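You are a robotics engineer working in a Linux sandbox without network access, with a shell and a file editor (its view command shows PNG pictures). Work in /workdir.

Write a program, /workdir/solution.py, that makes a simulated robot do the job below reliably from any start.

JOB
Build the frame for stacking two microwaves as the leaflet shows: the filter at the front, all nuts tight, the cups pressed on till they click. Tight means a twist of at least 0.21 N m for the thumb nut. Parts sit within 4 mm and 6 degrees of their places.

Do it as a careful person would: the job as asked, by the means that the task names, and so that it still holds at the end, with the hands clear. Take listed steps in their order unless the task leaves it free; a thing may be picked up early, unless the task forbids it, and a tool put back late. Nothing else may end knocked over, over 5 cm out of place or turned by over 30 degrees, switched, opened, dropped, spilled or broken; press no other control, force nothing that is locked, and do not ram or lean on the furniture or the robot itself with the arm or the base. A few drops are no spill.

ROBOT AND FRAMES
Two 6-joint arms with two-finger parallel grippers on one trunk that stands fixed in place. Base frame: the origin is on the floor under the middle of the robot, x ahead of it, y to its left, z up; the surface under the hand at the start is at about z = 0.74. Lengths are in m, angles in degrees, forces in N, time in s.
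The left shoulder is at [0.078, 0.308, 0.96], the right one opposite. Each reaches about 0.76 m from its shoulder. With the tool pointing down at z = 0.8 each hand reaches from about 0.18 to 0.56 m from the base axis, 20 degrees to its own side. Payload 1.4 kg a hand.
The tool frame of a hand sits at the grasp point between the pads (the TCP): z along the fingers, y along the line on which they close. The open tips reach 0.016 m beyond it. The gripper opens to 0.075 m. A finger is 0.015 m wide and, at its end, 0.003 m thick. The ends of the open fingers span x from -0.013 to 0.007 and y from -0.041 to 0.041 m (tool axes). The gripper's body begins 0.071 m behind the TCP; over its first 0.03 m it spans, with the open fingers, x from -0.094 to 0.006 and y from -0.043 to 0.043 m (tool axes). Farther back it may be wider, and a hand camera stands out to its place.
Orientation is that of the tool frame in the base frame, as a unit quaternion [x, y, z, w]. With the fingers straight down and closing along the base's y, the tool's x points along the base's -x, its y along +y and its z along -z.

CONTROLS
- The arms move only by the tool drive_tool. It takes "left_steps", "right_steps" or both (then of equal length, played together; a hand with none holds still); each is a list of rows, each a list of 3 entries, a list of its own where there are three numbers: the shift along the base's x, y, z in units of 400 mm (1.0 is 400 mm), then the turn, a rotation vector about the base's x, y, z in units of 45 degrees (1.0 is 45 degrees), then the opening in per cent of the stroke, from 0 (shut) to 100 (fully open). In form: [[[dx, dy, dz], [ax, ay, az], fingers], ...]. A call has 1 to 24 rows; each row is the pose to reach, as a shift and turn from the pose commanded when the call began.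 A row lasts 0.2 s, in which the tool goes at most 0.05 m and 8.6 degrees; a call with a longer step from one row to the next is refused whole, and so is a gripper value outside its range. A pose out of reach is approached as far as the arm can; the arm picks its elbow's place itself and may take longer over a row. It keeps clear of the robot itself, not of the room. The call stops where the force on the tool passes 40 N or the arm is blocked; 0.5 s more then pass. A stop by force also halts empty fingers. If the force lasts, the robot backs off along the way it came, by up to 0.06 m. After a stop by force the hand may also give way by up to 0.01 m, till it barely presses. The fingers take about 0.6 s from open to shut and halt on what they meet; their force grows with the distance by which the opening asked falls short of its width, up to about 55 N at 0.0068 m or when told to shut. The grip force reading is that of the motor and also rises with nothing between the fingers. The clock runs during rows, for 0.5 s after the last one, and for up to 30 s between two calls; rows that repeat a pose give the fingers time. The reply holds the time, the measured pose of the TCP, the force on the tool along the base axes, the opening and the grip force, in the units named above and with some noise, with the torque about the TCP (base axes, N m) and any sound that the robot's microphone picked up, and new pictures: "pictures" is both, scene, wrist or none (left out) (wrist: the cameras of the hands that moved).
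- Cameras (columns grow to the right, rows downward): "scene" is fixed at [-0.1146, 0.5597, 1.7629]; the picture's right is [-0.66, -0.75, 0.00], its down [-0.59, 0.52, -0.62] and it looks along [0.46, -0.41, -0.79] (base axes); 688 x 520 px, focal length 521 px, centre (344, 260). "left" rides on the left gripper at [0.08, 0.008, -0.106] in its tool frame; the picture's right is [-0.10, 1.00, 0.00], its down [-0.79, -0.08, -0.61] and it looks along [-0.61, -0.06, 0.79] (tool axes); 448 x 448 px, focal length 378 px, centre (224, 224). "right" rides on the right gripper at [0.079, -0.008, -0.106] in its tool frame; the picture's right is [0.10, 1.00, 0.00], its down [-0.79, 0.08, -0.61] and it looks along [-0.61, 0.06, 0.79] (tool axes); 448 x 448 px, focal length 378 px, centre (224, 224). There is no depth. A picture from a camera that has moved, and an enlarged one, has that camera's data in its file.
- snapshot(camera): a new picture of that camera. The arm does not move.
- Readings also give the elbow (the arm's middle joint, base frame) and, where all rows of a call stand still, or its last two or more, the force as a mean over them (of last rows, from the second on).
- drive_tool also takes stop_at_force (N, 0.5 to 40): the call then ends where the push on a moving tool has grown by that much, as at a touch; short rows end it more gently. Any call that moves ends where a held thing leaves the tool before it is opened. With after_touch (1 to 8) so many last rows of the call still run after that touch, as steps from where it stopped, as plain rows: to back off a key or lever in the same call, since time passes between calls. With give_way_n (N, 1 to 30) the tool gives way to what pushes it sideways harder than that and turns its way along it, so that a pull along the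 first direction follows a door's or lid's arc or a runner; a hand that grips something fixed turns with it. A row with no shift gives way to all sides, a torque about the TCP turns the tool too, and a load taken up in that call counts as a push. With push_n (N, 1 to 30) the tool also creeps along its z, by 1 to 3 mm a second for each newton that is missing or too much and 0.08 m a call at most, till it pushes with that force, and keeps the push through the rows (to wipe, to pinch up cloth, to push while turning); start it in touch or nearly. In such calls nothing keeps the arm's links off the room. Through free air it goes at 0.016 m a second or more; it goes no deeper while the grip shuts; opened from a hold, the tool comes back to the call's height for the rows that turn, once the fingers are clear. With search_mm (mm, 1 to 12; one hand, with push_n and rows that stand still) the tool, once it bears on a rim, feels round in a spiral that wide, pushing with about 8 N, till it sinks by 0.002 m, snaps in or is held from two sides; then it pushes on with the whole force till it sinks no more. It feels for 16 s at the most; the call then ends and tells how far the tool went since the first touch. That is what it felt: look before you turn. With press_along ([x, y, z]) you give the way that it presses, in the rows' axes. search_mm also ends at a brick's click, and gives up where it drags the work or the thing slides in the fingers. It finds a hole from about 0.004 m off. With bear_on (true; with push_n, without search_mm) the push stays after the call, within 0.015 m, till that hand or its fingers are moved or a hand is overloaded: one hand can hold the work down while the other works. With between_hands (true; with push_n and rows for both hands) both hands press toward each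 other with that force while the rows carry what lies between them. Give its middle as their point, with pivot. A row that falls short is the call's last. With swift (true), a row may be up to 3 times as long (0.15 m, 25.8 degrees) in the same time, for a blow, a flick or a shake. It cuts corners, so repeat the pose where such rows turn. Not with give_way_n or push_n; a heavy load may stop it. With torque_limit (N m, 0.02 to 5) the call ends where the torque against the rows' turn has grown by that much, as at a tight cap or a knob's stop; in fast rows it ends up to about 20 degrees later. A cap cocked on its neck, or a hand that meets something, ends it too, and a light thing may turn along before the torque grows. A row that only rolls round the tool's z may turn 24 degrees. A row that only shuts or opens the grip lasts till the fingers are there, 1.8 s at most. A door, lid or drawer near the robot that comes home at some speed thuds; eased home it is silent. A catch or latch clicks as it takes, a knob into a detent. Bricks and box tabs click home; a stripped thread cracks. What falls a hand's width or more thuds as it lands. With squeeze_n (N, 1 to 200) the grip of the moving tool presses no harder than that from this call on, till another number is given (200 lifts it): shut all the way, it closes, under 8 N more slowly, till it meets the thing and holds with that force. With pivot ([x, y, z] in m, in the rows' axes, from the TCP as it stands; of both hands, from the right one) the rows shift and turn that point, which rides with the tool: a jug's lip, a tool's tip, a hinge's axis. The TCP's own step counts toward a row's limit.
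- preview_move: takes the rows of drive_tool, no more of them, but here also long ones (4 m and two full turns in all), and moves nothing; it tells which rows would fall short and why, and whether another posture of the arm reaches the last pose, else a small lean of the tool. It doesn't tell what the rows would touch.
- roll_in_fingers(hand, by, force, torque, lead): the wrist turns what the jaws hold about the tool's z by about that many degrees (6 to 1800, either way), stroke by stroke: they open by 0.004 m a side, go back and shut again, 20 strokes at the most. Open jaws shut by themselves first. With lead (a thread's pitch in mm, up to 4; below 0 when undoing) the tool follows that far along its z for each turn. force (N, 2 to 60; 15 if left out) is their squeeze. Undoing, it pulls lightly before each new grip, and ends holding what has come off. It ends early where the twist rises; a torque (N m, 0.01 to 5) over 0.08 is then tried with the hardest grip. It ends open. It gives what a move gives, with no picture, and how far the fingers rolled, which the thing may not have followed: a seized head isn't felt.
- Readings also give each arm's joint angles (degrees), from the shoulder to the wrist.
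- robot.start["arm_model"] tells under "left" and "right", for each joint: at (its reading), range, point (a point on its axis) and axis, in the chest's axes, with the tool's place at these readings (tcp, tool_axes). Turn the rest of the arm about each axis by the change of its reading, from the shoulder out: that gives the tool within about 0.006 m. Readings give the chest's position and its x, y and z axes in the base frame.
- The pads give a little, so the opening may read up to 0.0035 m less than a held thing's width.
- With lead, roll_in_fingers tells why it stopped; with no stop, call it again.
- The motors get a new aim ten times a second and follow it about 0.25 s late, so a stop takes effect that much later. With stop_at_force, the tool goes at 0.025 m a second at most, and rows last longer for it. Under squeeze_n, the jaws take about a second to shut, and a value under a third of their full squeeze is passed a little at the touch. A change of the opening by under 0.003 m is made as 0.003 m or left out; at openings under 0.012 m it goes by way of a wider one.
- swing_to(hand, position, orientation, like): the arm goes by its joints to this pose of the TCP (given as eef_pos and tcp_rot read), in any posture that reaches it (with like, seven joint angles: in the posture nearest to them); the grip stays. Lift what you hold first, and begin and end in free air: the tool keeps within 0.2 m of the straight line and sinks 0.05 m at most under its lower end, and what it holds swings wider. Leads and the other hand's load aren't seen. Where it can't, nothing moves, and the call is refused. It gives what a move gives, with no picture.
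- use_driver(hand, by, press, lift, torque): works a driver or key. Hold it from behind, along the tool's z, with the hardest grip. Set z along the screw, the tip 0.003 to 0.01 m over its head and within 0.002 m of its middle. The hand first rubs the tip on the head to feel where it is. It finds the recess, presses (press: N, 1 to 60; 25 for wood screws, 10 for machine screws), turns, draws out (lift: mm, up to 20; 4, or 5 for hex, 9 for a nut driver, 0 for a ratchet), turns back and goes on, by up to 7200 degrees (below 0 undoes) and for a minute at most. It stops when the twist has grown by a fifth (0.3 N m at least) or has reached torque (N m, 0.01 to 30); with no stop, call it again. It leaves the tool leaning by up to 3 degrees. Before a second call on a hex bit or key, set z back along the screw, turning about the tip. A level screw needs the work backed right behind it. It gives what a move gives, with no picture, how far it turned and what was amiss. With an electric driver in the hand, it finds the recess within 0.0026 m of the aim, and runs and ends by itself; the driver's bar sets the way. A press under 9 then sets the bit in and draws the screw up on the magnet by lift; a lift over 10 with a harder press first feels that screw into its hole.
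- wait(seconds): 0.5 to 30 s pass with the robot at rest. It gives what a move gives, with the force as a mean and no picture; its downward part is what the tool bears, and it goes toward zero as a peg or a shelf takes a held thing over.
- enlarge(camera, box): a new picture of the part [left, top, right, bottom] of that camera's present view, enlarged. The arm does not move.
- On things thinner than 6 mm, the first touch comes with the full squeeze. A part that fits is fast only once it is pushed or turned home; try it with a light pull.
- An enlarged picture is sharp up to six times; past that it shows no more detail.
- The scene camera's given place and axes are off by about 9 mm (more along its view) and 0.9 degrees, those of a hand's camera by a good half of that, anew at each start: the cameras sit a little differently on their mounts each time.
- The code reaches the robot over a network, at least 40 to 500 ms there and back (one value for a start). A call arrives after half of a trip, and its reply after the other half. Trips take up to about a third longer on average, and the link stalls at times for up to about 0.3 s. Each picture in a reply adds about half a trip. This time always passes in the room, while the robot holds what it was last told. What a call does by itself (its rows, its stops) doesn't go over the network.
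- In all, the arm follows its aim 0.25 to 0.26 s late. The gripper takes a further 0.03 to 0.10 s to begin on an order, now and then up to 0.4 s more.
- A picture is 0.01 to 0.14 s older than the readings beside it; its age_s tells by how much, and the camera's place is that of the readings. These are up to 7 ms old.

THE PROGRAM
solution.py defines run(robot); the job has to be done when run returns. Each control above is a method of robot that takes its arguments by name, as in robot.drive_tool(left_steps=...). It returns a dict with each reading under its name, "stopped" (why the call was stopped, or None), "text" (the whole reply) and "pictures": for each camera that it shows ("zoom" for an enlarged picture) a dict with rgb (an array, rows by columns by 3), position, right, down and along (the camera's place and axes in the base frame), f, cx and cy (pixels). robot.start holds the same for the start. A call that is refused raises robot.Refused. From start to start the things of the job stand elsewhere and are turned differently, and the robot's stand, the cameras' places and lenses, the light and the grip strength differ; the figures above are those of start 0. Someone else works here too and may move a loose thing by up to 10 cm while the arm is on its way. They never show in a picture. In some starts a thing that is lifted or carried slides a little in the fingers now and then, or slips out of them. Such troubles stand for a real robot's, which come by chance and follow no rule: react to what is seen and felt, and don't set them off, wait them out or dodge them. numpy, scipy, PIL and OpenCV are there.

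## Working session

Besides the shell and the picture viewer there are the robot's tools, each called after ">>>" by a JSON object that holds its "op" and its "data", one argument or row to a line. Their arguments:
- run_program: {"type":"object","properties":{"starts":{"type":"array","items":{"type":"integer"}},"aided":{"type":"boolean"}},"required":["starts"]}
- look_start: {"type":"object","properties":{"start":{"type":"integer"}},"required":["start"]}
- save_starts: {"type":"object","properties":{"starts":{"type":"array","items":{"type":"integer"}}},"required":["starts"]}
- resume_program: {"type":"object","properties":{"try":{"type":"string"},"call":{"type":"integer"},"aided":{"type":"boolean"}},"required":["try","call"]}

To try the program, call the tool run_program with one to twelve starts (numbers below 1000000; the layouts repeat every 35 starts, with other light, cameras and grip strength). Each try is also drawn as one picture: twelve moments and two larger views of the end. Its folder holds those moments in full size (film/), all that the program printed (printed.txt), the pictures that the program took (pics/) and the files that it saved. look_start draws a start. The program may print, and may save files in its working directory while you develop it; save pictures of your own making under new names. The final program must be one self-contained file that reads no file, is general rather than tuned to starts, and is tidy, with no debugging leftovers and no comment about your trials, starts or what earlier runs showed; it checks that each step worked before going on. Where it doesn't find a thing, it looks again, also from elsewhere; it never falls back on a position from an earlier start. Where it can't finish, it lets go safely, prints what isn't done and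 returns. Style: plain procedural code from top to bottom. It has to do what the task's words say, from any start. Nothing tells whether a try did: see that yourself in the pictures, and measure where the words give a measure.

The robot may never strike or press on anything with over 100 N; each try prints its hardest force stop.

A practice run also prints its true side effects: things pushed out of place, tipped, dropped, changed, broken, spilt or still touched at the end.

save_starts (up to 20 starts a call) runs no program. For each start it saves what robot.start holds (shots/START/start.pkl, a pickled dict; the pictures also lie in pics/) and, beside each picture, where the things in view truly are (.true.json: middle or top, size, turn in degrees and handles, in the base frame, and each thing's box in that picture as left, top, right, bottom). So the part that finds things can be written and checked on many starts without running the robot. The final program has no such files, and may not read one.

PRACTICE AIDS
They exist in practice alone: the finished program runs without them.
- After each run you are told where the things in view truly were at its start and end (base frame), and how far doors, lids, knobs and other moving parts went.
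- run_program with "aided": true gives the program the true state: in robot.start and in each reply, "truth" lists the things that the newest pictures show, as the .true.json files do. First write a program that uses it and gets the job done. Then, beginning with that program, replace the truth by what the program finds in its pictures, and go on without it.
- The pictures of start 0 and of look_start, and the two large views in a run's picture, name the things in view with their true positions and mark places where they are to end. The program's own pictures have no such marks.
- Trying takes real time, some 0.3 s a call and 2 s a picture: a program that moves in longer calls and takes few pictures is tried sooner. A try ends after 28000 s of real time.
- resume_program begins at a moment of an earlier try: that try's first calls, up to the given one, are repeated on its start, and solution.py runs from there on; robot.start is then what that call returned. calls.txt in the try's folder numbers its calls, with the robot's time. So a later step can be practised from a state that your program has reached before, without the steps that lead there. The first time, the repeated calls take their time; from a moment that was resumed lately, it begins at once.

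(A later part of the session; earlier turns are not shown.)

```bash
cd /workdir; cat src/70_* src/80_*
```

```text
# ---------------------------------------------------------------- choosing grasps

def grasps_of(kind, aims, yaws, bites, step=7.5, play=14):
    """Grasps that aim at some points (x, z) of a part, as (cost, width, opening, tool pose)."""
    form, grasps = SHAPE[kind], []
    for x, z in aims:
        for yaw, tilt, _ in block(yaws, np.arange(-180, 180, step), (0,)):
            aim = shift(x * MM, 0, z * MM) @ pointing(yaw, tilt)
            planes = placed(form['solids'][0], inverse(aim))
            entry = min(offset / normal for normal, offset in planes[:, 2:] if normal < -1e-6)
            width = np.ptp(moved(inverse(aim), form['corners'])[:, 1])
            cost = abs(x) / 60 + (0 if kind in ('nut', 'cup') else abs((yaw + 45) % 90 - 45) / 5)
            grasps += [(cost + 0.1 * rank ** 2, width, width + play * MM, aim @ shift(z=bite * MM - entry - FINGERTIP))
                       for rank, bite in enumerate(bites)]
    return grasps


FINGERTIP = 0.016
ROUND, SQUARE, OBLONG = range(0, 360, 15), range(0, 360, 90), (0, 180)
# For each kind: the usual grasps, then those kept for parts that are hard to get at.
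GRASPS = {
    'pillar': [grasps_of('pillar', [(0, 0)], ROUND, (30, 22, 15, 10)),
               grasps_of('pillar', [(0, 9), (0, 16)], ROUND, (22, 15, 10), 4)],
    'nut': [grasps_of('nut', [(0, 2)], ROUND, (12, 9, 7)), grasps_of('nut', [(0, 4)], ROUND, (16, 12, 8), 4, 10)],
    'cup': [grasps_of('cup', [(0, 0)], ROUND, (14, 12, 10)), grasps_of('cup', [(0, 4)], ROUND, (22, 16, 11), 4, 10)],
    'stop': [grasps_of('stop', [(0, 13)], ROUND, (20, 15, 11, 8)),
             grasps_of('stop', [(0, 2), (0, 16), (0, 19)], ROUND, (15, 11, 8), 4)],
    'rail': [grasps_of('rail', [(13, 0)], OBLONG, (17, 12, 9))],
    **{kind: [grasps_of(kind, [(0, 14)], OBLONG, (22, 17), play=27)] for kind in PANELS},
}
GRASPS['filter'].append(grasps_of('filter', [(x, 14) for x in range(-160, 161, 40)], OBLONG, (13,), play=15))
SQUEEZE = {'pillar': 30, 'nut': 20, 'cup': 4, 'stop': 25, 'rail': 55, **dict.fromkeys(PANELS, 55)}
# The turns that leave a part as it is.
TWINS = {kind: [turn(2, yaw) for yaw in yaws] for kind, yaws in dict(
    pillar=SQUARE, nut=ROUND, cup=ROUND, stop=OBLONG, rail=(0,), **dict.fromkeys(PANELS, OBLONG)).items()}
TWINS['pillar'] += [twin @ turn(0, 180) for twin in TWINS['pillar']]
# How high a part is lifted over its place before it goes down.
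RISE = {'pillar': 0.095, 'rail': 0.055, 'nut': 0.04, 'cup': 0.035, 'stop': 0.035, **dict.fromkeys(PANELS, 0.075)}


def standoff(tool):
    """The pose from which a grasp is looked at and approached."""
    return shift(z=0.02) @ tool @ shift(z=-0.045)


def leanings(kind, pose, most, level):
    """A pose with the cost nil, and for a panel those that it can be leant into about some level, with their costs."""
    hinge = shift(z=level)
    leans = range(-most, most + 1, 3) if kind in PANELS and abs(pose[2, 2]) > 0.7 else (0,)
    return [(abs(lean) / 4, pose @ hinge @ turn(0, lean) @ inverse(hinge)) for lean in leans]


def effort(hand, tool, rise, slack=0.0):
    """How awkward it is for an arm to hold this pose and to rise from it."""
    steepness = math.acos(min(1.0, max(-1.0, -tool[2, 2]))) / DEG
    room = joint_room(hand, solve(hand, tool)) + 3 * slack if steepness < 75 else 0
    if room > 3.5:
        room = min(room, joint_room(hand, solve(hand, shift(z=rise) @ tool)) + 3 * slack)
    return (steepness / 40) ** 2 + (6 / room) ** 2 if room > 3.5 else math.inf


def best_pose(hand, choices, grasp, opening, scene, rise, limit=math.inf, slack=0.0):
    """Of some (cost, pose) of a part, the cheapest that the hand can hold it in; (limit, None) if none is under the limit."""
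    best, balls = (limit, None), tool_balls(opening) - (0, 0, 0, 2 * MM * slack)
    rated = [(cost + effort(hand, pose @ grasp, rise, slack), pose) for cost, pose in choices if cost < limit]
    for cost, pose in sorted(rated, key=lambda entry: entry[0]):
        if cost >= best[0] - 0.05:
            break
        room = math.inf
        for tool in (pose @ grasp, shift(z=rise) @ pose @ grasp, standoff(pose @ grasp)):
            if room > MM:
                q = solve(hand, tool)
                room = min(room, clearance(hand, q, scene, balls)) if joint_room(hand, q) > 0 else 0
        if room > MM and cost + (2.5 * MM / room) ** 2 < best[0]:
            best = cost + (2.5 * MM / room) ** 2, pose
    return best


def goal_choices(name, place):
    """The poses in which a part may go to its place on the plate; a long one is best not swung round."""
    kind = BODY[name]['kind']
    twins = [where('plate') @ place @ twin for twin in TWINS[kind]]
    return [(cost + angle_between(twin, where(name)) / (20 if kind in PANELS else 900), pose)
            for twin in twins for cost, pose in leanings(kind, twin, 15, -0.022)]


def relay_choices(name, place):
    """Poses in which a small part may be put down on the plate to be taken anew, the more like its place the better."""
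    kind, side = BODY[name]['kind'], np.sign(place[1, 3])
    choices = []
    for number, rest in enumerate(RESTS[kind][:{'stop': 3, 'cup': 1}.get(kind, 2)]):
        for yaw in range(0, 360, 30):
            for twin in TWINS[kind][:2] if not number or kind == 'stop' else TWINS[kind][::1 + (kind == 'nut')]:
                turned = turn(2, yaw) @ rest @ twin
                if number:
                    cost = 6 + (-abs(turned[0, 2]) if kind == 'pillar' else turned[0, 2] - 0.5 * side * turned[1, 2])
                else:
                    cost = min(angle_between(turned, other) for other in TWINS[kind]) / 45
                choices += [(cost + more, where('plate') @ shift(x, side * y, 3 * MM) @ turned)
                            for more, x, y in ((0, 0.03, 0.08), (0.5, 0.0, -0.08), (0.3, -0.02, 0.13))]
    return [(cost, pose) for cost, pose in choices
            if all(other == name or np.linalg.norm((where(other) - pose)[:2, 3]) > 0.06 for other in things() if other != 'plate')]


def choose_grasp(name, hands, ends, coming=()):
    """The hand, its pose, the part's pose and width in it and the opening, for the best grasp that also serves one of the ends."""
    kind, pose = BODY[name]['kind'], where(name)
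    floor = np.clip(moved(pose, SHAPE[kind]['corners'])[:, 2].min() - TABLE, 0, 0.008)
    starts, best = leanings(kind, pose, 48, 0.014), (math.inf, None)
    for tier, hand in [(tier, hand) for tier in range(len(GRASPS[kind])) for hand in hands]:
        if tier and best[0] < 8:
            break
        scene = bundle(fixtures(hand, [name], floor) + list(coming))
        grasps = [(tier + cost + angle_between(pose @ grasp, where(hand)) / 300, width, opening, grasp)
                  for cost, width, opening, grasp in GRASPS[kind][tier] if (pose @ grasp)[2, 2] < -0.2]
        least = [cost + min(more + effort(hand, start @ grasp, 0.05) for more, start in starts) for cost, *_, grasp in grasps]
        for index in np.argsort(least):
            cost, width, opening, grasp = grasps[index]
            if least[index] >= best[0]:
                break
            first, start = best_pose(hand, starts, grasp, opening, scene, 0.05, best[0] - cost)
            if start is not None:
                last, end = best_pose(hand, ends, grasp, width + 0.008, scene, RISE[kind], best[0] - cost - first)
                if end is not None:
                    best = cost + first + last, (hand, start @ grasp, inverse(grasp), width, opening)
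    dbg_log('grasp', name, len(ends), '%.1f' % best[0], best[1] and (best[1][0], 'steep %.0f' % (math.acos(-best[1][1][2, 2]) / DEG), round(best[1][3] / MM), 'lean %.0f' % angle_between(best[1][1] @ best[1][2], pose), (best[1][2][:3, 3] / MM).round(), solve(best[1][0], best[1][1]).round()))  #dbg
    return best[1]


# ---------------------------------------------------------------- picking up and putting down

STILL = spread(0.1, 0.1, 0.1, 0.1, 0.1, 0.1)
NUDGES = [STILL, spread(3, 3, 3, 3, 1, 1)]


def built():
    return [name for name in things() if BODY[name]['parent'] == 'plate']


def follow_plate(view):
    """Notices when the arm, or the plate with all that is on it, is not quite where it is expected."""
    hand, best = BODY[view['camera']]['parent'], (-math.inf,)
    for cost, name, push in ((0.0, hand, np.zeros((6, 6))), (0.04, hand, np.diag(WANDER * 5) ** 2),
                             (0.12, 'plate', spread(3, 3, 0.5, 0.05, 0.05, 0.5)), (0.15, 'plate', spread(15, 15, 0.5, 0.05, 0.05, 3))):
        if best[0] > 0.94 - cost:
            break
        loosen(name, push)
        fit = match(view, 'plate', riders=built())
        loosen(name, -push)
        if not fit:
            break
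        score = fit['support'] - 0.004 * fit['surprise'] ** 2 - cost * max(1, 90 / fit['count'])
        if score > best[0] and (not cost or fit['support'] > 0.75):
            best = score, name, push, fit
    if len(best) > 1 and best[2].any():
        _, name, push, fit = best
        dbg_log('FOLLOW %s %.1f' % (name, math.sqrt(push[0, 0]) / MM), '%.2f n %d sur %.1f' % (fit['support'], fit['count'], fit['surprise']), fmt(untwist(inverse(inverse(where(view['camera'])) @ where('plate')) @ fit['pose'])))  #dbg
        loosen(name, push)
        blur = np.linalg.inv(np.eye(6) + fit['information'] @ spread(0.4, 0.4, 0.4, 0.1, 0.1, 0.1))
        fuse('plate', view['camera'], fit['pose'], blur @ fit['information'], blur @ fit['pull'])


def register(view):
    """Ties a picture to the plate and to what is built on it."""
    follow_plate(view)
    sight(view, 'plate', support=0.75)
    for name in built():
        sight(view, name, support=0.75)


def nearest(kind, point, reach=math.inf):
    """The loose part of a kind that is nearest to a point, those on the same side first; or None."""
    distances = {name: np.linalg.norm((where(name)[:3, 3] - point) * (1, 2, 0)) for name in loose(kind)}
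    return min((name for name in distances if distances[name] < reach), key=distances.get, default=None)


def inspect(view, name):
    """Fits a loose part anew from a close view; gives the name that it then has."""
    kind, pose = BODY[name]['kind'], where(name)
    if kind not in COLOUR or pose[2, 3] > TABLE + 0.045:
        register(view)
        if track(view, name, NUDGES) is False:
            raise lost(name, 'is not where it was')
        return name
    share, seen = colour_share(view, name, pose)
    if seen < 0.75 and (share > 0.6 or seen < 0.1):
        register(view)
        sight(view, name)
        return name
    forget(name)
    register(view)
    review(view, [kind])
    name = nearest(kind, pose[:3, 3], 0.06)
    if not name:
        name = new_name(kind)
        put_body(name, kind, None, pose, spread(3, 3, 2, 2, 2, 4))
        if share < 0.5 or not sight(view, name, support=0.7):
            raise lost(name, 'is not where it was')
    review(view, [other for other in COLOUR if other != kind])
    return name


def look_near(robot, point, distance, more_yaw, name=None):
    """A picture of a point by the hand on its side, or None."""
    hand = 'left' if point[1] > 0 else 'right'
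    park(robot, OTHER[hand])
    return look_from_shoulder(robot, hand, point, distance, name, more_yaw)


def ends_of(name):
    """The points of a long part that go into or over something, in the room."""
    return moved(where(name), np.array(FIT[BODY[name]['kind']][0]) * MM * (1, 1, 0))


def look_over(robot, name):
    """Measures both ends of a loose long part, from aslant; True if it is there."""
    pose, found = where(name), []
    lengthwise = BODY[name]['kind'] in PANELS and abs(pose[0, 0]) > 0.7
    for point, s in zip(ends_of(name), (1, -1)):
        view = look_near(robot, point * 0.7 + pose[:3, 3] * 0.3, 0.3, 55 * s * lengthwise, name)
        if view:
            register(view)
            found.append(track(view, name, NUDGES))
    return any(found) and False not in found


def move(robot, hand, tool):
    """Goes to a tool pose through free air, with the other hand out of the way if need be."""
    q = solve(hand, tool)
    if q is None or not go(robot, hand, q):
        park(robot, OTHER[hand])
        if q is None or not go(robot, hand, q):
            raise Setback('the %s hand finds no way' % hand)


def withdraw(robot, hand, height):
    """Lifts the tool straight up as far as it can, up to a height."""
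    for share in (1, 0.85, 0.7, 0.5, 0.3):
        goal = shift(z=height * share) @ where(hand)
        if joint_room(hand, solve(hand, goal)) > -1:
            return glide(robot, hand, goal, 0.012)


def in_tool_axes(inside, cov):
    """A held part's covariance in its own axes from one in the tool's axes, about the point between the fingertips."""
    carry = adjoint(inverse(inside) @ shift(z=0.008))
    return carry @ cov @ carry.T


def aim_at(robot, name, place, hands, relay):
    """Brings a hand before a part, and looks at it till the choice of a grasp holds; gives its name and that choice."""
    kind, hand = BODY[name]['kind'], None
    for attempt in range(6):
        choice = None
        for ends, able in [(goal_choices, hands)] * (not relay) + [(relay_choices, SIDE)] * (kind in COLOUR):
            for some in ([hand] if hand in able else []), [other for other in able if other != hand]:
                choice = choice or some and choose_grasp(name, some, ends(name, place))
        if choice:
            hand, before = choice[0], standoff(choice[1])
            off = max(np.abs(miss(hand, before, (0, 0, 0))).max() / 0.01, angle_between(where(hand), before) / 6)
            if attempt and off < 1 + attempt:
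                return name, choice
            park(robot, OTHER[hand])
            want_opening(hand, choice[4])
            move(robot, hand, before)
            name = inspect(snapshot(robot, hand), name)
        elif attempt < 2:
            view = look_near(robot, where(name)[:3, 3], 0.22, 40 - 80 * attempt, name)
            name = inspect(view, name) if view else name
        else:
            break
    raise Setback('a %s is out of reach' % kind)


def draw_out(robot, hand):
    """Takes a leaning panel out so that its stand stays behind: righted if the arm can do that, else drawn the way it leans."""
    panel = where(ARM[hand]['held'])
    lean, foot = panel[:3, 2] * (1, 1, 0), moved(panel, (0, 0, -0.024))
    scene, balls = bundle(fixtures(hand, floor=0.0)), tool_balls(ARM[hand]['opening'], load_of(hand))
    ways = [(away, height, 1) for away, height, _ in block((0, 0.03, 0.06), (0.035, 0.055), (0,))]
    for away, height, righting in ways + [(0.11 * share, 0.035, 0.35 * share) for share in (1, 0.8, 0.6, 0.4, 0.2, 0)]:
        goal = about(foot, height * UP + away * lean, righting * np.cross(lean, UP)) @ where(hand)
        postures = [solve(hand, between(where(hand), goal, share)) for share in (0.5, 1)]
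        if all(joint_room(hand, q) > 0 and clearance(hand, q, scene, balls) > room for q, room in zip(postures, (0, 4 * MM))):
            break
    dbg_log('draw out', away, height, righting, lean)  #dbg
    glide(robot, hand, goal, 0.006)


def pull_clear(robot, hand):
    """Draws a rail out from under the robot's base, if its end reaches there."""
    under = 0.175 - moved(where(ARM[hand]['held']), SHAPE['rail']['corners'])[:, 0].min()
    if under > 0:
        glide(robot, hand, shift(z=0.01) @ where(hand), 0.004)
        glide(robot, hand, shift(x=under) @ where(hand), 0.006)


def pick(robot, name, place, hands, relay=False):
    """Takes up a part with a grasp that serves its place, or else a relay; gives the hand that holds it."""
    name, (hand, tool, inside, width, opening) = aim_at(robot, name, place, hands, relay)
    kind, arm = BODY[name]['kind'], ARM[hand]
    want_opening(hand, opening)
    glide(robot, hand, between(tool, standoff(tool), 0.8), 0.01)
    glide(robot, hand, shift(z=0.002) @ tool @ shift(z=-0.015), 0.008, 0)
    glide(robot, hand, tool, 0.006)
    hover(robot, hand, tool, [(0, 0, FINGERTIP)], 1.7 * MM, 2, shift(*-RETREAT * tool[:3, 2]))
    if np.abs(miss(hand, tool, (0, 0, FINGERTIP))).max() > 7 * MM:
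        arm['margin'] += 1.5 * MM * (not arm['synced'])
        glide(robot, hand, standoff(tool), 0.01)
        raise Setback('the fingers do not get round a %s' % kind)
    set_grip(robot, hand, 0, 2, squeeze_n=SQUEEZE[kind])
    dbg_log('closed', name, '%.1f of %.1f' % (ARM[hand]['opening'] / MM, width / MM), ARM[hand]['squeeze'], fmt(untwist(inverse(tool) @ where(hand))))  #dbg
    if not max(0.72 * width - 1.5 * MM, 1.2 * MM) < arm['opening'] < width + 5 * MM:
        set_grip(robot, hand, opening, 1)
        glide(robot, hand, standoff(tool), 0.01)
        raise lost(name, 'is not between the fingers')
    inside = twist(untwist(inverse(where(hand)) @ tool) * (1, 0, 1, 0, 1, 0)) @ inside
    unsure = spread(1.5, 1, 1.2, 3, 3, 5) if kind in COLOUR else spread(3, 0.5, 3, 1, 2, 0.5)
    put_body(name, kind, hand, inside, in_tool_axes(inside, unsure))
    arm.update(held=name, taken=where(hand), planned=inside)
    if kind in PANELS:
        draw_out(robot, hand)
    elif kind == 'rail':
        pull_clear(robot, hand)
    withdraw(robot, hand, RISE[kind] - 0.035 if kind in PANELS else max(0.06, RISE[kind]))
    dbg_log('lifted', (ARM[hand]['read'] - ARM[hand]['command'])[:3, 3] / MM, miss(hand, shift(z=max(0.06, RISE[kind])) @ tool, (0, 0, 0)) / MM, ARM[hand]['force'])  #dbg
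    measure_held(robot, hand)
    return hand


def edge_on(view, name, fit):
    """What is left of a panel's fit when it is seen from above: only the plane through the eye and its top edge."""
    top, along = np.array([0, 0, 0.024]), np.array([1.0, 0, 0])
    ray = (inverse(fit['pose'])[:3, 3] - top) * (0, 1, 1)
    across = np.cross(along, ray)
    free = np.array([[*along, 0, 0, 0], [*ray, 0, 0, 0], [*np.cross(top, along), *along], [*np.cross(top, across), *across]])
    blur = np.linalg.inv(np.eye(6) + fit['information'] @ free.T @ free * 10)
    return dict(fit, information=blur @ fit['information'], pull=blur @ fit['pull'], surprise=0.0)


def track(view, name, shifts, support=0.5):
    """Measures a body that may have shifted by one of some covariances, the least first; as sight does otherwise."""
    fits = []
    for rank, cov in enumerate(shifts):
        loosen(name, cov)
        fit = match(view, name)
        loosen(name, -cov)
        if fit and BODY[name]['kind'] in PANELS and view['camera'].split()[0] == BODY[name]['parent']:
            fit = edge_on(view, name, fit)
        if fit and fit['surprise'] < 5:
            fits.append((fit['support'] - 0.002 * fit['surprise'] ** 2 - 0.05 * rank, rank, fit))
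        if not fit or fits and max(fits)[0] > 0.9 - 0.05 * rank:
            break
    if not fits:
        dbg_sight(view, name, fit, False)  #dbg
        return fit and False
    _, rank, fit = max(fits)
    dbg_sight(view, name, dict(fit, note='rank %d' % rank), fit['support'] > support)  #dbg
    if fit['support'] > support:
        loosen(name, shifts[rank])
        fuse(name, view['camera'], fit['pose'], fit['information'], fit['pull'])
    return bool(fit['support'] > support)


def measure_held(robot, hand, view=None):
    """Makes sure that the hand still has its part, and measures it in a picture, by default the hand's own."""
    name = ARM[hand]['held']
    kind = BODY[name]['kind']
    view = view or snapshot(robot, hand)
    if ARM[hand]['opening'] < 1.2 * MM:
        raise lost(name, 'slipped out of the fingers')
    register(view)
    scale = np.array([1, 0.3, 1, 1, 3, 1] if kind in COLOUR else [1, 0.1, 1, 0.2, 0.7, 0.05])
    shifts = [in_tool_axes(BODY[name]['pose'], spread(*scale * mm)) for mm in (0.2, 2, 6)]
    if track(view, name, shifts, 0.3 if kind == 'cup' else 0.5) is False and kind in COLOUR:
        raise Setback('the %s in the hand cannot be made out' % kind)


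def release(robot, hand, parent):
    """Lets go of a part that is borne by something else, and draws back; gives its name."""
    arm = ARM[hand]
    name = arm['held']
    attach(name, parent)
    arm['held'] = None
    relax(robot, hand)
    set_grip(robot, hand, arm['opening'] + 0.012, 1)
    loosen(name, spread(1.5, 1.5, 3, 2, 2, 3) if BODY[name]['kind'] in COLOUR else spread(1.5, 1, 5, 2, 0.7, 0.3))
    withdraw(robot, hand, 0.06)
    return name


def reachable_end(hand, choices):
    """Of some (cost, pose) for the held part, the best one, in the plate's frame; or None."""
    name = ARM[hand]['held']
    scene = bundle(fixtures(hand, floor=0.0))
    end = best_pose(hand, choices, inverse(BODY[name]['pose']), ARM[hand]['opening'] + 0.006, scene,
                    RISE[BODY[name]['kind']], slack=1.0)[1]
    return None if end is None else inverse(where('plate')) @ end


def tool_for(hand, end, height):
    """The tool pose that holds the part at a height over an end given in the plate's frame."""
    return shift(z=height) @ where('plate') @ end @ inverse(BODY[ARM[hand]['held']]['pose'])


def set_down(robot, hand, place):
    """Puts the held part on a free spot of the plate if it is small and there is one, else back where it was taken."""
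    name = ARM[hand]['held']
    kind = BODY[name]['kind']
    end = reachable_end(hand, relay_choices(name, place)) if kind in COLOUR else None
    if end is None:
        end = inverse(where('plate')) @ ARM[hand]['taken'] @ BODY[name]['pose']
    move(robot, hand, tool_for(hand, end, RISE[kind]))
    register(snapshot(robot, hand))
    glide(robot, hand, tool_for(hand, end, 0.015), 0.008)
    hover(robot, hand, tool_for(hand, end, 0.012), [(0, 0, 0)], (3 if kind in COLOUR else 1) * MM, 3)
    sink(robot, hand, 0.013 + miss(hand, tool_for(hand, end, 0.008), (0, 0, 0))[2])
    name = release(robot, hand, None)
    inspect(snapshot(robot, hand), name)
```

```bash
cd /workdir; cat src/85_*
```

```text
# ---------------------------------------------------------------- fitting a part to its place

# For each kind: the points that must meet their counterparts, how deep they go in, and how near they must be.
FIT = {
    'pillar': ([(0, 0, -25)], 8, 0.8), 'rail': ([(-130, 0, -5), (130, 0, -5)], 30, 1.0),
    'short vent': ([(-115, 0, -24), (115, 0, -24)], 50, 1.1), 'long vent': ([(-215, 0, -24), (215, 0, -24)], 50, 1.1),
    'filter': ([(-215, 0, -24), (215, 0, -24)], 50, 1.1),
    'nut': ([(0, 0, -7)], 12.5, 0.6), 'cup': ([(0, 0, -9)], 6, 0.7), 'stop': ([(0, 0, -24.5)], 9, 0.6),
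}
GROOVE = 50 * MM
SPIRAL = np.linspace(0.1, 1, 21)
SHUT_TIP = np.array([-MM, 0, FINGERTIP])


def on_plate(name):
    return inverse(where('plate')) @ where(name)


def twin_of(name, place):
    """The one of a place's equivalent poses that a part is nearest to."""
    own = on_plate(name)
    return min((place @ twin for twin in TWINS[BODY[name]['kind']]), key=lambda pose: angle_between(pose, own))


def key_points(name, place):
    """A part's key points in its own frame, whichever way round it goes to its place."""
    return moved(inverse(twin_of(name, place)) @ place, np.array(FIT[BODY[name]['kind']][0]) * MM)


def offsets(name, place):
    """How far a part's key points are from their places, in the plate's axes."""
    points = key_points(name, place)
    return moved(on_plate(name), points) - moved(twin_of(name, place), points)


def is_seated(name, place):
    askew = 15 if BODY[name]['kind'] == 'nut' else 5.5
    return bool(np.abs(offsets(name, place)).max() < 3.5 * MM and angle_between(on_plate(name), twin_of(name, place)) < askew)


def is_engaged(name, place):
    """Whether all key points of a part are in their counterparts."""
    off = offsets(name, place)
    return bool(off[:, 2].max() < (FIT[BODY[name]['kind']][1] - 3) * MM and np.abs(off[:, :2]).max() < 7 * MM)


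def rub(robot, hand, middle, point, radius, force):
    """Feels round a tool pose in a spiral and back to it, while a point of the tool bears down with a force."""
    tools = [shift(radius * t * math.cos(18 * t), radius * t * math.sin(18 * t)) @ middle for t in SPIRAL] + [middle]
    forces = [(-0.4 * math.sin(18 * t), 0.4 * math.cos(18 * t), -1) for t in SPIRAL] + [-UP]
    extras = [bearing(hand, point, force * np.array(way)) for way in forces]
    send(robot, hand, commands(hand, postures_for(hand, tools), 1.0, extras), 1)


def as_built(kind, place):
    """A place, but for a panel moved to where the grooves of its two pillars really are."""
    if kind not in PANELS:
        return place
    grooves = []
    for end in moved(place, np.array(FIT[kind][0]) * MM):
        stud = shift(*np.sign(end[:2]) * (0.13, 0.23), 0.028)
        pillar = min((name for name in things() if BODY[name]['kind'] == 'pillar'),
                     key=lambda name: np.linalg.norm((on_plate(name) - stud)[:3, 3]))
        grooves.append(moved(inverse(place) @ on_plate(pillar) @ inverse(twin_of(pillar, stud)), (*end[:2], 0.053)))
    x, y, _ = grooves[1] - grooves[0]
    return place @ shift(*np.mean(grooves, axis=0)[:2]) @ turn(2, math.atan2(y, x) / DEG)


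def heights(robot, hand, place):
    """How high the held part's key points are over their places; a long part is looked at by the other hand."""
    name = ARM[hand]['held']
    if BODY[name]['kind'] not in COLOUR:
        measure_held(robot, hand, snapshot(robot, OTHER[hand]))
    dbg_log('at', (offsets(name, place) / MM).round(1).tolist(), ARM[hand]['force'])  #dbg
    return offsets(name, place)[:, 2]


def held_points(hand, place):
    """The held part's key points in the tool's frame."""
    name = ARM[hand]['held']
    return moved(BODY[name]['pose'], key_points(name, place))


def bring_over(robot, hand, place, end):
    """Brings the held part to a little above where it meets its place, and measures it there."""
    depth = FIT[BODY[ARM[hand]['held']]['kind']][1]
    send(robot, hand, commands(hand, postures_for(hand, line(where(hand), tool_for(hand, end, (depth + 20) * MM), 0.01) + [
        tool_for(hand, end, (depth + height) * MM) for height in (17, 14, 11)]), 1.0), 1)
    measure_held(robot, hand)
    heights(robot, hand, place)


def goes_in(robot, hand, place, which=slice(None), back=LIFT):
    """Whether some key points of the held part are well below where they meet their counterparts."""
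    depth = FIT[BODY[ARM[hand]['held']]['kind']][1] * MM
    enough = min(4 * MM, depth / 2)
    level = heights(robot, hand, place)[which].max() - depth
    if -enough - MM / 2 < level < -1.5 * MM:
        sink(robot, hand, 4 * MM, back)
        level = heights(robot, hand, place)[which].max() - depth
    return level < -enough


def feel_in(robot, hand, place, end):
    """Lets the held part a few millimetres into its place, feeling round for it if need be; True if that worked."""
    name = ARM[hand]['held']
    _, depth, near = FIT[BODY[name]['kind']]
    bring_over(robot, hand, place, end)
    hover(robot, hand, tool_for(hand, end, (depth + 3) * MM), held_points(hand, place), near * MM)
    sink(robot, hand, offsets(name, place)[:, 2].max() + (6 - depth) * MM)
    for radius in (2 * MM, 4 * MM):
        if goes_in(robot, hand, place):
            return True
        rub(robot, hand, tool_for(hand, end, depth * MM), held_points(hand, place).mean(axis=0), radius, 2.5)
    return goes_in(robot, hand, place)


def steer(robot, hand, place, aim, index, aside):
    """Turns only the wrist, whose joints stick least, till an end of a panel is so far aside of its groove or drops into it."""
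    arm = ARM[hand]
    name, axes = arm['held'], (where('plate') @ place)[:3, :3]
    for _ in range(6):
        points = moved(where(name), key_points(name, place))
        off = (points - moved(where('plate') @ aim, key_points(name, place))) @ axes[:, 1]
        error = aside - off[index]
        dbg_log('   steer', (off / MM).round(1), (offsets(name, place)[:, 2] / MM).round(1))  #dbg
        if abs(error) < 0.6 * MM or offsets(name, place)[index, 2] < GROOVE - 2.5 * MM:
            return
        wanted = np.zeros((2, 3))
        wanted[:, 1] = np.clip(np.clip(off, -MM, MM) - off, -2 * MM, 2 * MM)
        wanted[index, 1] = math.copysign(np.clip(abs(error), 1.3 * MM, 2.5 * MM), error)
        twists = joint_twists(hand, true_frames(hand, true_joints(hand))).T[3:] * DEG
        rates = np.hstack([(twists[:, :3] + np.cross(twists[:, 3:], point)) @ axes * (0.4, 1, 0.4) for point in points])
        step = np.r_[0, 0, 0, np.linalg.solve(rates @ rates.T + np.eye(3) * (0.5 * MM) ** 2, rates @ wanted.ravel())]
        send(robot, hand, [arm_frames(hand, np.clip(arm_joints(hand, arm['command']) + step, LOW, HIGH))[6]], 1)


def rocking(hand, place, index):
    """The retreat that lifts one end of a held panel about the other."""
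    hinge, end = moved(where(hand), held_points(hand, place)[[1 - index, index]])
    return about(hinge, np.zeros(3), RETREAT * np.cross(end - hinge, UP) / np.sum((end - hinge) ** 2))


def draw_in(robot, hand, place, aim, index, tries):
    """Moves a panel along itself till an end of it no longer reaches beyond the bottom of its groove."""
    name = ARM[hand]['held']
    point = key_points(name, place)[index]
    outward = aim[:3, 0] * np.sign(point[0])
    for _ in range(tries):
        beyond = (moved(on_plate(name), point) - moved(aim, point)) @ outward
        dbg_log('   beyond %.1f' % (beyond / MM))  #dbg
        if beyond < -0.3 * MM:
            return
        sink(robot, hand, np.clip(beyond + MM, 1.5 * MM, 4 * MM), shift(*RETREAT * where('plate')[:3, :3] @ outward))


def find_groove(robot, hand, place, aim, index, back):
    """Lets one end of a panel down into its groove, sliding it to and fro on the pillar if it misses; True if that worked."""
    name = ARM[hand]['held']
    if offsets(name, place)[index, 2] > GROOVE + 6 * MM:
        sink(robot, hand, offsets(name, place)[index, 2] - GROOVE - 4 * MM, back)
    draw_in(robot, hand, place, aim, index, 3)
    steer(robot, hand, place, aim, index, 0.0)
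    sink(robot, hand, max(0.0, offsets(name, place)[index, 2] - GROOVE + 6 * MM), back)
    for aside in (1.5, 2.5, 3.5, 4.5):
        if goes_in(robot, hand, place, index, back):
            return True
        other_depth = GROOVE - offsets(name, place)[1 - index, 2]
        if other_depth > 12 * MM:
            sink(robot, hand, 9 * MM - other_depth, rocking(hand, place, 1 - index))
        draw_in(robot, hand, place, aim, index, 1)
        point = key_points(name, place)[index]
        off = (moved(on_plate(name), point) - moved(aim, point)) @ place[:3, 1]
        steer(robot, hand, place, aim, index, -math.copysign(aside * MM, off))
        sink(robot, hand, 1.5 * MM, back)
    return goes_in(robot, hand, place, index, back)


def watch(robot, hand, point):
    """Lets the other hand measure a held part near one of its points, and stay there."""
    name = ARM[hand]['held']
    view = look_from_shoulder(robot, OTHER[hand], moved(where(name), point * (0.8, 0, 0.8)), 0.27, name)
    if view:
        measure_held(robot, hand, view)


def second_opinion(robot, hand, place):
    """Whether the other hand sees a held small part in its place, in case the holder's posture is misjudged."""
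    loosen(hand, np.diag(WANDER * 8) ** 2)
    watch(robot, hand, np.zeros(3))
    park(robot, OTHER[hand])
    return goes_in(robot, hand, place)


def far_end_first(hand, place):
    """The numbers of a held long part's ends, beginning with the one that is farther from the other hand's shoulder."""
    points = moved(where(hand), held_points(hand, place))
    return np.argsort(-np.linalg.norm(points - (0.06, 0.3 * SIDE[OTHER[hand]], 0.96), axis=1))


def wedge_depth(end):
    """How far a panel that leans as in this pose goes into its grooves before it wedges."""
    return 4 * MM + 1.3 * MM / max(math.acos(min(1.0, abs(end[2, 2]))), 1e-3)


def thread_in(robot, hand, place, end):
    """Lets a panel into its grooves aslant: the far end short of its groove's bottom, then home, then the other end."""
    name = ARM[hand]['held']
    kind, points, deep = BODY[name]['kind'], key_points(name, place), min(10 * MM, wedge_depth(end) - MM)
    first, second = far_end_first(hand, place)
    watch(robot, hand, points[first])
    aim = as_built(kind, place) @ inverse(place) @ end
    low, high = moved(aim, points[[first, second]])
    length = np.linalg.norm(high - low)
    slanted = about(low, 2.2 * MM * (high - low) / length, np.cross(high - low, UP) * (deep + 7 * MM) / length ** 2) @ aim
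    bring_over(robot, hand, place, slanted)
    hover(robot, hand, tool_for(hand, slanted, GROOVE + 6 * MM), [held_points(hand, place)[first]], 1.6 * MM, askew=0.7)
    if not find_groove(robot, hand, place, aim, first, LIFT):
        return False
    draw_in(robot, hand, place, aim, second, 2)
    sink(robot, hand, max(0.0, offsets(name, place)[first, 2] - GROOVE + deep))
    watch(robot, hand, points[second])
    aim = as_built(kind, place) @ inverse(place) @ end
    return find_groove(robot, hand, place, aim, second, rocking(hand, place, second)) and is_engaged(name, place)


def settle(robot, hand, place, end):
    """Takes a part that has found its way in down to its seat, working it away from where it catches."""
    name, aside = ARM[hand]['held'], np.zeros(3)
    for radius in (1 * MM, 2 * MM, 3 * MM):
        if offsets(name, place)[:, 2].max() < 2.5 * MM or not is_engaged(name, place):
            break
        aside = np.clip(aside - 2 * offsets(name, place).mean(axis=0) * (1, 1, 0), -2 * radius, 2 * radius)
        rub(robot, hand, tool_for(hand, shift(*aside) @ end, 0), held_points(hand, place).mean(axis=0), radius, 2.5)
        heights(robot, hand, place)


def find_again(view, name):
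    """Measures a part that has been let go near its place; True if it is found."""
    register(view)
    shifts = [STILL, spread(2, 2, 8, 3, 2, 2)]
    return track(view, name, shifts + [spread(5, 6, 20, 8, 5, 3)] * (BODY[name]['kind'] not in COLOUR))


def check_seat(robot, hand, name, place):
    """Whether a part is in its place, as a hand sees it from where it is or else from farther off; None if it is not found."""
    found = hand and find_again(snapshot(robot, hand), name)
    dbg_log('SEATED?', name, found, (offsets(name, place) / MM).round(1).tolist(), angle_between(on_plate(name), twin_of(name, place)))  #dbg
    if not (found and is_seated(name, place)):
        worst = key_points(name, place)[np.argmax(np.linalg.norm(offsets(name, place), axis=1))]
        view = look_near(robot, moved(where(name), worst * (0.6, 0, 0)), 0.28, 0, name)
        found = view and find_again(view, name)
        dbg_log('SEATED??', name, found, (offsets(name, place) / MM).round(1).tolist(), angle_between(on_plate(name), twin_of(name, place)))  #dbg
    return is_seated(name, place) if found else None


def accept(name, place, seated):
    """Counts a part as built in if it is seated, and else as loose."""
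    if not seated:
        attach(name, None)
        raise Setback('a %s does not sit in its place' % BODY[name]['kind'])
    loosen(name, spread(2, 2, 2, 1, 1, 0))
    assume(name, 'plate', twin_of(name, place), spread(0.7, 0.7, 0.2, 0.5, 0.3, 3))


def fit_small(robot, hand, place, end):
    name = ARM[hand]['held']
    kind = BODY[name]['kind']
    move(robot, hand, tool_for(hand, end, RISE[kind]))
    measure_held(robot, hand)
    if not any(feel_in(robot, hand, place, end) or second_opinion(robot, hand, place) for _ in range(3)):
        withdraw(robot, hand, RISE[kind])
        raise Setback('a %s does not go in' % kind)
    sink(robot, hand, offsets(name, place)[0, 2] + 3 * MM)
    settle(robot, hand, place, end)
    release(robot, hand, 'plate')
    accept(name, place, check_seat(robot, hand, name, place))
    return name


def pressing_pose(hand, name, spot):
    """The tool pose in which the shut fingertips bear best from above on a spot of a part."""
    point = shift(*moved(where(name), spot))
    choices = [(0.0, point @ pointing(yaw, tilt)) for yaw in range(-90, 91, 15) for tilt in range(-20, 56, 5)]
    pose = best_pose(hand, choices, shift(*-SHUT_TIP) @ shift(z=-5 * MM), 0.0, bundle(fixtures(hand, [name], 0.0)), 0.03)[1]
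    if pose is None:
        raise Setback('a %s is out of reach' % BODY[name]['kind'])
    return pose @ shift(*-SHUT_TIP)


def touch(robot, hand, name, spot):
    """Sets the shut fingertips down on a spot of a part; gives the tool's pose there."""
    set_grip(robot, hand, 0, 1, squeeze_n=30)
    if ARM[hand]['opening'] > 1.5 * MM:
        set_grip(robot, hand, ARM[hand]['opening'] + 0.012, 1)
        raise Setback('the fingers are not clear')
    move(robot, hand, shift(z=0.035) @ pressing_pose(hand, name, spot))
    register(snapshot(robot, hand))
    tool = pressing_pose(hand, name, spot)
    glide(robot, hand, shift(z=0.012) @ tool, 0.006)
    hover(robot, hand, shift(z=0.01) @ tool, [SHUT_TIP], 2 * MM, 3)
    sink(robot, hand, miss(hand, tool, SHUT_TIP)[2] + 4 * MM)
    return tool


def tamp(robot, name, place):
    """Presses down the higher end of a panel that is stuck aslant in its grooves; True if it is then seated."""
    end = key_points(name, place)[np.argmax(offsets(name, place)[:, 2])]
    spot = end * (0.75, 0, -1)
    hand = 'left' if moved(where(name), spot)[1] > 0 else 'right'
    park(robot, OTHER[hand])
    touch(robot, hand, name, spot)
    for force in (3, 5, 5, 7, 7, 9):
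        press(robot, hand, SHUT_TIP, -force * UP)
        if moved(inverse(where('plate')) @ where(hand), SHUT_TIP)[2] < 0.054:
            break
    relax(robot, hand)
    withdraw(robot, hand, 0.06)
    put_body(name, BODY[name]['kind'], 'plate', twin_of(name, place), spread(1.2, 0.7, 1, 0.7, 0.2, 0.2))
    return check_seat(robot, None, name, place)


def lower_long(robot, hand, place, end):
    """Lowers a long part that has found its way in as far as its lean and the hand's room allow; True if it stays in."""
    name = ARM[hand]['held']
    depth = FIT[BODY[name]['kind']][1] * MM
    scene, balls = bundle(fixtures(hand, floor=0.0)), tool_balls(ARM[hand]['opening'] + 0.012)
    height = max(0.0, depth - wedge_depth(end) - 3 * MM)
    while height < depth - 12 * MM and clearance(hand, postures_for(hand, [tool_for(hand, end, height)])[0], scene, balls) < 4 * MM:
        height += 4 * MM
    sink(robot, hand, offsets(name, place)[:, 2].mean() - height + 3 * MM)
    heights(robot, hand, place)
    if not height:
        settle(robot, hand, place, end)
    return is_engaged(name, place)


def straighten(robot, hand, place):
    """Stands a panel that has turned in the fingers on the plate beside its place, so that it turns back."""
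    arm = ARM[hand]
    name, planned = arm['held'], arm['planned']
    inward = -0.05 * place[:3, 3] * (1, 1, 0) / np.linalg.norm(place[:2, 3])
    spot = shift(*inward) @ shift(-0.015 * (BODY[name]['kind'] == 'short vent')) @ place
    end = best_pose(hand, goal_choices(name, spot), inverse(planned), 0.01, bundle(fixtures(hand, floor=0.0)), 0.1, slack=1.0)[1]
    if end is None:
        raise Setback('a %s cannot be straightened' % BODY[name]['kind'])
    tool = end @ inverse(planned)
    droop = where('plate')[2, 3] + 3 * MM - moved(tool @ BODY[name]['pose'], SHAPE[BODY[name]['kind']]['corners'])[:, 2].min()
    move(robot, hand, shift(z=droop + 0.06) @ tool)
    glide(robot, hand, shift(z=max(droop, 0.0) + 0.01) @ tool, 0.008)
    glide(robot, hand, shift(z=-0.012) @ tool, 0.003)
    put_body(name, BODY[name]['kind'], hand, planned, in_tool_axes(planned, spread(5, 0.5, 4, 1, 4, 0.5)))
    withdraw(robot, hand, 0.08)
    measure_held(robot, hand)


def fit_long(robot, hand, place, end):
    name = ARM[hand]['held']
    kind = BODY[name]['kind']
    move(robot, hand, tool_for(hand, end, RISE[kind]))
    measure_held(robot, hand)
    for index in far_end_first(hand, place)[kind in PANELS:]:
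        watch(robot, hand, key_points(name, place)[index])
    if not ((thread_in if kind in PANELS else feel_in)(robot, hand, place, end) and lower_long(robot, hand, place, end)):
        withdraw(robot, hand, RISE[kind] - offsets(name, place)[:, 2].min())
        raise Setback('a %s does not go in' % kind)
    release(robot, hand, 'plate')
    put_body(name, kind, 'plate', twin_of(name, place), spread(1.2, 0.7, 1, 0.7, 0.2, 0.2))
    for pillar in things():
        if BODY[pillar]['kind'] == 'pillar':
            loosen(pillar, spread(0.4, 0.4, 0, 0, 0, 1))
    seated = check_seat(robot, OTHER[hand], name, place)
    for _ in range(2):
        if seated is False and kind in PANELS and (np.abs(offsets(name, place)) < (0.005, 0.005, 0.045)).all():
            seated = tamp(robot, name, place)
    accept(name, place, seated)
    return name


def all_known(kind):
    return sum(BODY[name]['kind'] == kind for name in things()) >= sum(step[0] == kind for step in STEPS)


def find(robot, kind, place):
    """The loose part of a kind that is nearest to a place; looks for those that are missing."""
    point = (where('plate') @ place)[:3, 3]
    if kind not in COLOUR:
        return find_long(robot, kind, place)
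    if kind in MISSED:
        spot = (*MISSED.pop(kind)[:2, 3], TABLE + 0.02)
        for distance, more_yaw in ((0.3, 0), (0.4, 50), (0.4, -50)):
            view = not all_known(kind) and look_near(robot, spot, distance, more_yaw)
            if view:
                register(view)
                review(view)
    for scatter in (0.03, 0.06):
        if not nearest(kind, point, math.inf if all_known(kind) else 0.9):
            for hand in sorted(SIDE, key=lambda hand: -SIDE[hand] * place[1, 3]):
                if any(all_known(kind) or nearest(kind, point, 0.9) for _ in views_of_table(robot, hand, scatter)):
                    break
    name = nearest(kind, point)
    if not name:
        raise Setback('no %s is to be found' % kind)
    return name


def find_long(robot, kind, place):
    usual = where('plate') @ place @ shift(y=-0.1 * np.sign((inverse(place)[:3, 3])[1]))
    name = None if kind in MISSED else nearest(kind, usual[:3, 3], 0.6)
    near = MISSED.pop(kind, usual)
    for attempt in range(3):
        name = name or search_long(robot, kind, near if attempt < 2 else usual, (0.2, 0.15, 40))
        if name and look_over(robot, name):
            return name
        if name:
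            near = where(name)
            forget(name)
        name = None
    raise Setback('no %s is to be found' % kind)
```

```bash
cd /workdir; cat src/87_* src/88_* src/90_*
```

```text
# ---------------------------------------------------------------- running a nut down

PITCH = 1.25 * MM
NUT_OPENING = 0.05
BENT = 48  # an elbow that reads less is too nearly straight for a stroke
STROKE_STEP = np.array([8, 8, 8, 12, 21, 21])  # the most that each joint turns in a row


def on_nut(centre, yaw, tilt):
    """The tool pose that pinches the rim of an upright nut."""
    return shift(*centre) @ shift(z=2.5 * MM) @ pointing(yaw, tilt) @ shift(3 * MM, 0, 5 * MM - FINGERTIP)


def plan_strokes(hand, name, centre):
    """The tilt of the tool, and the first and last yaw, of the longest clockwise stroke round a nut."""
    scene, balls = bundle(fixtures(hand, [name], 0.0)), tool_balls(NUT_OPENING)
    facing = math.atan2(centre[1] - 0.3 * SIDE[hand], centre[0] - 0.06) / DEG
    best = (0, 0, [])
    for tilt in range(0, 46, 5):
        yaws = []
        for yaw in facing + np.arange(120, -121, -7.5):
            low, high = (solve(hand, on_nut(centre + (0, 0, z), yaw, tilt)) for z in (0, 0.015))
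            free = (min(joint_room(hand, low), joint_room(hand, high)) > 5 and as_read(hand, low)[2] > BENT
                    and clearance(hand, low, scene, balls) > 0)
            yaws = yaws + [yaw] if free else []
            spare = max(0, len(yaws) - 23)
            some = yaws[spare // 2:][:23]
            best = max(best, (len(some) + 0.01 * spare - abs(tilt - 15) / 8, tilt, some))
    _, tilt, yaws = best
    if len(yaws) < 7:
        raise Setback('a nut is out of reach')
    return tilt, yaws[0], yaws[-1]


def stroke(robot, hand, centre, tilt, start, stop, opening, **options):
    """Sets the grip, then swings the tool round a nut from one yaw to another."""
    want_opening(hand, opening)
    postures = postures_for(hand, [on_nut(centre, yaw, tilt) for yaw in np.linspace(start, stop, 61)])
    rows = np.cumsum(np.abs(np.diff(postures, axis=0) / STROKE_STEP).max(axis=1))
    marks = np.linspace(0, rows[-1], int(rows[-1]) + 2)[1:]
    postures = [postures[np.argmin(np.abs(rows - mark)) + 1] for mark in marks]
    if send(robot, hand, [ARM[hand]['command']] + commands(hand, postures, 3.0), 1, swift=True, **options)['stopped']:
        raise Setback('the hand is stopped at a nut')


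def twist_home(robot, hand, centre, tilt, start, stop, idle):
    """Turns a nut on in small steps with a firm grip; gives whether it is then tight, and the yaw reached."""
    set_grip(robot, hand, 0, 1, squeeze_n=42)
    twists = [0.0]
    for yaw in np.arange(start - 4, max(stop, start - 60), -4):
        send(robot, hand, commands(hand, postures_for(hand, [on_nut(centre, yaw, tilt)]), 1.0), 2)
        twists.append(ARM[hand]['twist'] - idle)
        if twists[-1] > 0.37 or min(twists[-2:]) > 0.3:
            break
    dbg_log('twists', '%.2f' % idle, np.round(twists, 2), ARM[hand]['opening'] / MM, ARM[hand]['squeeze'])  #dbg
    return ARM[hand]['opening'] > 0.02 and (twists[-1] > 0.37 or sorted(twists)[-2] > 0.28), yaw


def tighten(robot, hand, name, place):
    """Runs a nut down its thread, with a grip so light that it slips at the seat, and then twists it tight."""
    seat = (where('plate') @ place)[:3, 3]
    tilt, start, stop = plan_strokes(hand, name, seat)
    dbg_log('strokes', tilt, start - stop)  #dbg
    advance = PITCH * (start - stop) / 360
    height, trim, idle = offsets(name, place)[0, 2], np.zeros(3), []
    want_opening(hand, NUT_OPENING)
    move(robot, hand, on_nut(seat + (0, 0, 0.03), start, tilt))
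    glide(robot, hand, on_nut(seat + (0, 0, height + 2 * MM), start, tilt), 0.005)
    for number in range(int(0.014 / advance)):
        if number % 5 == 0:
            view = snapshot(robot, hand)
            register(view)
            if track(view, name, [spread(0.3, 0.3, 3, 1, 1, 0)]) and abs(offsets(name, place)[0, 2] - height) > 2.2 * MM:
                height = offsets(name, place)[0, 2]
            seat = (where('plate') @ place)[:3, 3]
        centre = seat + (0, 0, max(height, 0))
        off = miss(hand, on_nut(centre, start, tilt), (0, 0, FINGERTIP))
        trim = np.clip(trim - 0.4 * off * (number > 0), -6 * MM, 6 * MM)
        if np.abs(off).max() > 3 * MM:
            hover(robot, hand, on_nut(centre, start, tilt), [(0, 0, FINGERTIP)], 1.5 * MM, 2)
        stroke(robot, hand, centre - (0, 0, 1.5 * MM), tilt, start, stop, 0, squeeze_n=12)
        dbg_log('stroke', number, '%.1f' % (height / MM), (off / MM).round(1), '%.1f' % (ARM[hand]['opening'] / MM), ARM[hand]['squeeze'], ARM[hand]['twist'], ARM[hand]['force'])  #dbg
        idle.append(ARM[hand]['twist'])
        height -= advance
        stroke(robot, hand, centre + trim - (0, 0, advance * (height > 0)), tilt, stop, start, NUT_OPENING)
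        if height < -0.4 * MM:
            tight, yaw = twist_home(robot, hand, seat, tilt, start, stop, np.clip(np.median(idle), 0, 0.15))
            relax(robot, hand)
            stroke(robot, hand, seat + trim, tilt, yaw, start, NUT_OPENING)
            if tight:
                return withdraw(robot, hand, 0.04)
    withdraw(robot, hand, 0.04)
    raise Setback('a nut does not get tight')


# ---------------------------------------------------------------- pressing a cup on

def press_on(robot, hand, name, place):
    """Presses a cup that stands on its peg, with the fingertips in its hollow, harder and harder till it clicks."""
    tool = touch(robot, hand, name, (0, 0, 1.5 * MM))
    SOUNDS.clear()
    for force in (6, 13, 18, 21, 24, 27, 30, 33):
        reply = press(robot, hand, SHUT_TIP, -force * UP)
        dbg_log('press', force, (miss(hand, tool, SHUT_TIP) / MM).round(1), ARM[hand]['force'])  #dbg
        if SOUNDS or reply['stopped'] or np.abs(miss(hand, tool, SHUT_TIP)).max() > 9 * MM:
            break
    relax(robot, hand)
    withdraw(robot, hand, 0.05)
    if not any(word in sound for sound in SOUNDS for word in ('snap', 'click')):
        raise Setback('a cup does not click')


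# ---------------------------------------------------------------- the job

def corners(x, z):
    return [shift(s * x, y, z) for y in (0.23, -0.23) for s in (1, -1)]


def sides(x, z):
    return [shift(x, y, z) for y in (0.23, -0.23)]


# The leaflet's steps, with the places in the plate's frame; its x axis points away from the front.
STEPS = [(kind, place) for kind, places in (
    ('pillar', corners(0.13, 0.028)),
    ('long vent', [shift(0.13, 0, 0.027) @ turn(2, 90)]),
    ('short vent', sides(0, 0.027)),
    ('filter', [shift(-0.13, 0, 0.027) @ turn(2, 90)]),
    ('rail', sides(0, 0.058)),
    ('nut', corners(0.13, 0.07075)),
    ('cup', corners(0.18, 0.0725)),
    ('stop', sides(0.21675, 0.0785)),
) for place in places]
# How far over its place a part rests before it is made fast, and what makes it fast.
FASTENING = {'nut': (7.3 * MM, tighten), 'cup': (MM, press_on)}


def hands_for(place):
    return [hand for hand in SIDE if SIDE[hand] * place[1, 3] > -0.1]


def holder():
    return next((hand for hand in SIDE if ARM[hand]['held']), None)


def put_on(robot, kind, place):
    """Fetches a part of a kind and brings it to rest at a place on the plate; gives its name."""
    for _ in range(4):
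        hand = holder() or pick(robot, find(robot, kind, place), place, hands_for(place))
        name = ARM[hand]['held']
        end = reachable_end(hand, goal_choices(name, place))
        if kind in PANELS and (end is None or angle_between(BODY[name]['pose'], ARM[hand]['planned']) > 12):
            straighten(robot, hand, place)
            end = reachable_end(hand, goal_choices(name, place))
        if end is not None:
            return (fit_small if kind in COLOUR else fit_long)(robot, hand, place, end)
        if kind not in PANELS:
            set_down(robot, hand, place)
    raise Setback('a %s cannot be taken so that it fits' % kind)


def back_off(robot):
    """Frees the empty hands from whatever they may touch."""
    for hand, arm in ARM.items():
        if not arm['held'] and clearance(hand, true_joints(hand), obstacles(hand), tool_balls(arm['opening'])) < 0:
            with contextlib.suppress(Setback):
                relax(robot, hand)
                if arm['grip'] == 0 and arm['opening'] > 2 * MM:
                    set_grip(robot, hand, arm['opening'] + 0.012, 1)
                withdraw(robot, hand, 0.05)


def install(robot, kind, place):
    """Does one step of the leaflet, beginning anew after a setback, and with a new grasp after three with the same."""
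    proud, fasten = FASTENING.get(kind, (0.0, None))
    name, in_hand = None, 0
    for tries_left in range(11, -1, -1):
        try:
            if in_hand == 3 and kind not in PANELS:
                set_down(robot, holder(), place)
            name = name or put_on(robot, kind, place @ shift(z=proud))
            if fasten:
                hand = hands_for(place)[0]
                fasten(robot, hand, name, place)
                loosen(name, spread(0.3, 0.3, 1, 1, 1, 0))
                accept(name, place, check_seat(robot, hand, name, place))
            return
        except Setback as setback:
            dbg_log('SETBACK', setback)  #dbg
            dbg_setback()  #dbg
            back_off(robot)
            name = name if name in built() else None
            in_hand = in_hand % 3 + 1 if holder() else 0
            if not tries_left:
                raise setback


def bring_stop_near(robot, place):
    """Moves a stop onto the plate if the finished frame would leave no way to take and fit it; True if there is one."""
    frame = [placed(planes, where('plate') @ spot) for kind, spot in STEPS if kind != 'stop'
             for planes in SHAPE[kind]['solids']]
    for _ in range(6):
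        try:
            if not holder():
                name = find(robot, 'stop', place)
                if choose_grasp(name, hands_for(place), goal_choices(name, place), frame):
                    return True
                pick(robot, name, place, SIDE, relay=True)
            set_down(robot, holder(), place)
        except Setback as setback:
            dbg_log('SETBACK', setback)  #dbg
            back_off(robot)
            if 'out of reach' in str(setback) and not holder():
                break
    return False


def get_bearings(robot):
    """Calibrates on the plate and finds the parts, beginning anew after a setback."""
    for tries_left in range(2, -1, -1):
        try:
            calibrate(robot)
            return survey(robot)
        except Setback as setback:
            dbg_log('SETBACK', setback)  #dbg
            reset_filter(robot.start)
            if not tries_left:
                raise setback


def run(robot):
    start_filter(robot.start)
    left, awkward = list(STEPS), [place for kind, place in STEPS if kind == 'stop']
    JOB.update(left=left, awkward=awkward); was = resumed(robot); left, awkward = JOB.setdefault('left', STEPS[len(JOB.get('parts', ())):]), JOB['awkward']  #dbg
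    try:
        get_bearings(robot)
        while left:
            kind, place = left[0]
            checkpoint(robot, '%d %s' % (len(STEPS) - len(left) + 1, kind))  #dbg
            if len(STEPS) - len(left) in (0, 5, 7, 8, 9):
                awkward[:] = [spot for spot in awkward if not bring_stop_near(robot, spot)]
            install(robot, kind, place)
            left.pop(0)
        print('The frame is built.')
        log('ALL DONE')  #dbg
    except Setback as setback:
        print('Stopped because %s. Not fitted: %s.' % (setback, ', '.join(kind for kind, _ in left)))
        log('FAILED', setback)  #dbg
        with contextlib.suppress(Setback):
            if holder():
                set_down(robot, holder(), left[0][1])
    except Exception:  #dbg
        log('FAILED', traceback.format_exc())  #dbg
    for hand in SIDE:
        with contextlib.suppress(Setback):
            park(robot, hand)
```

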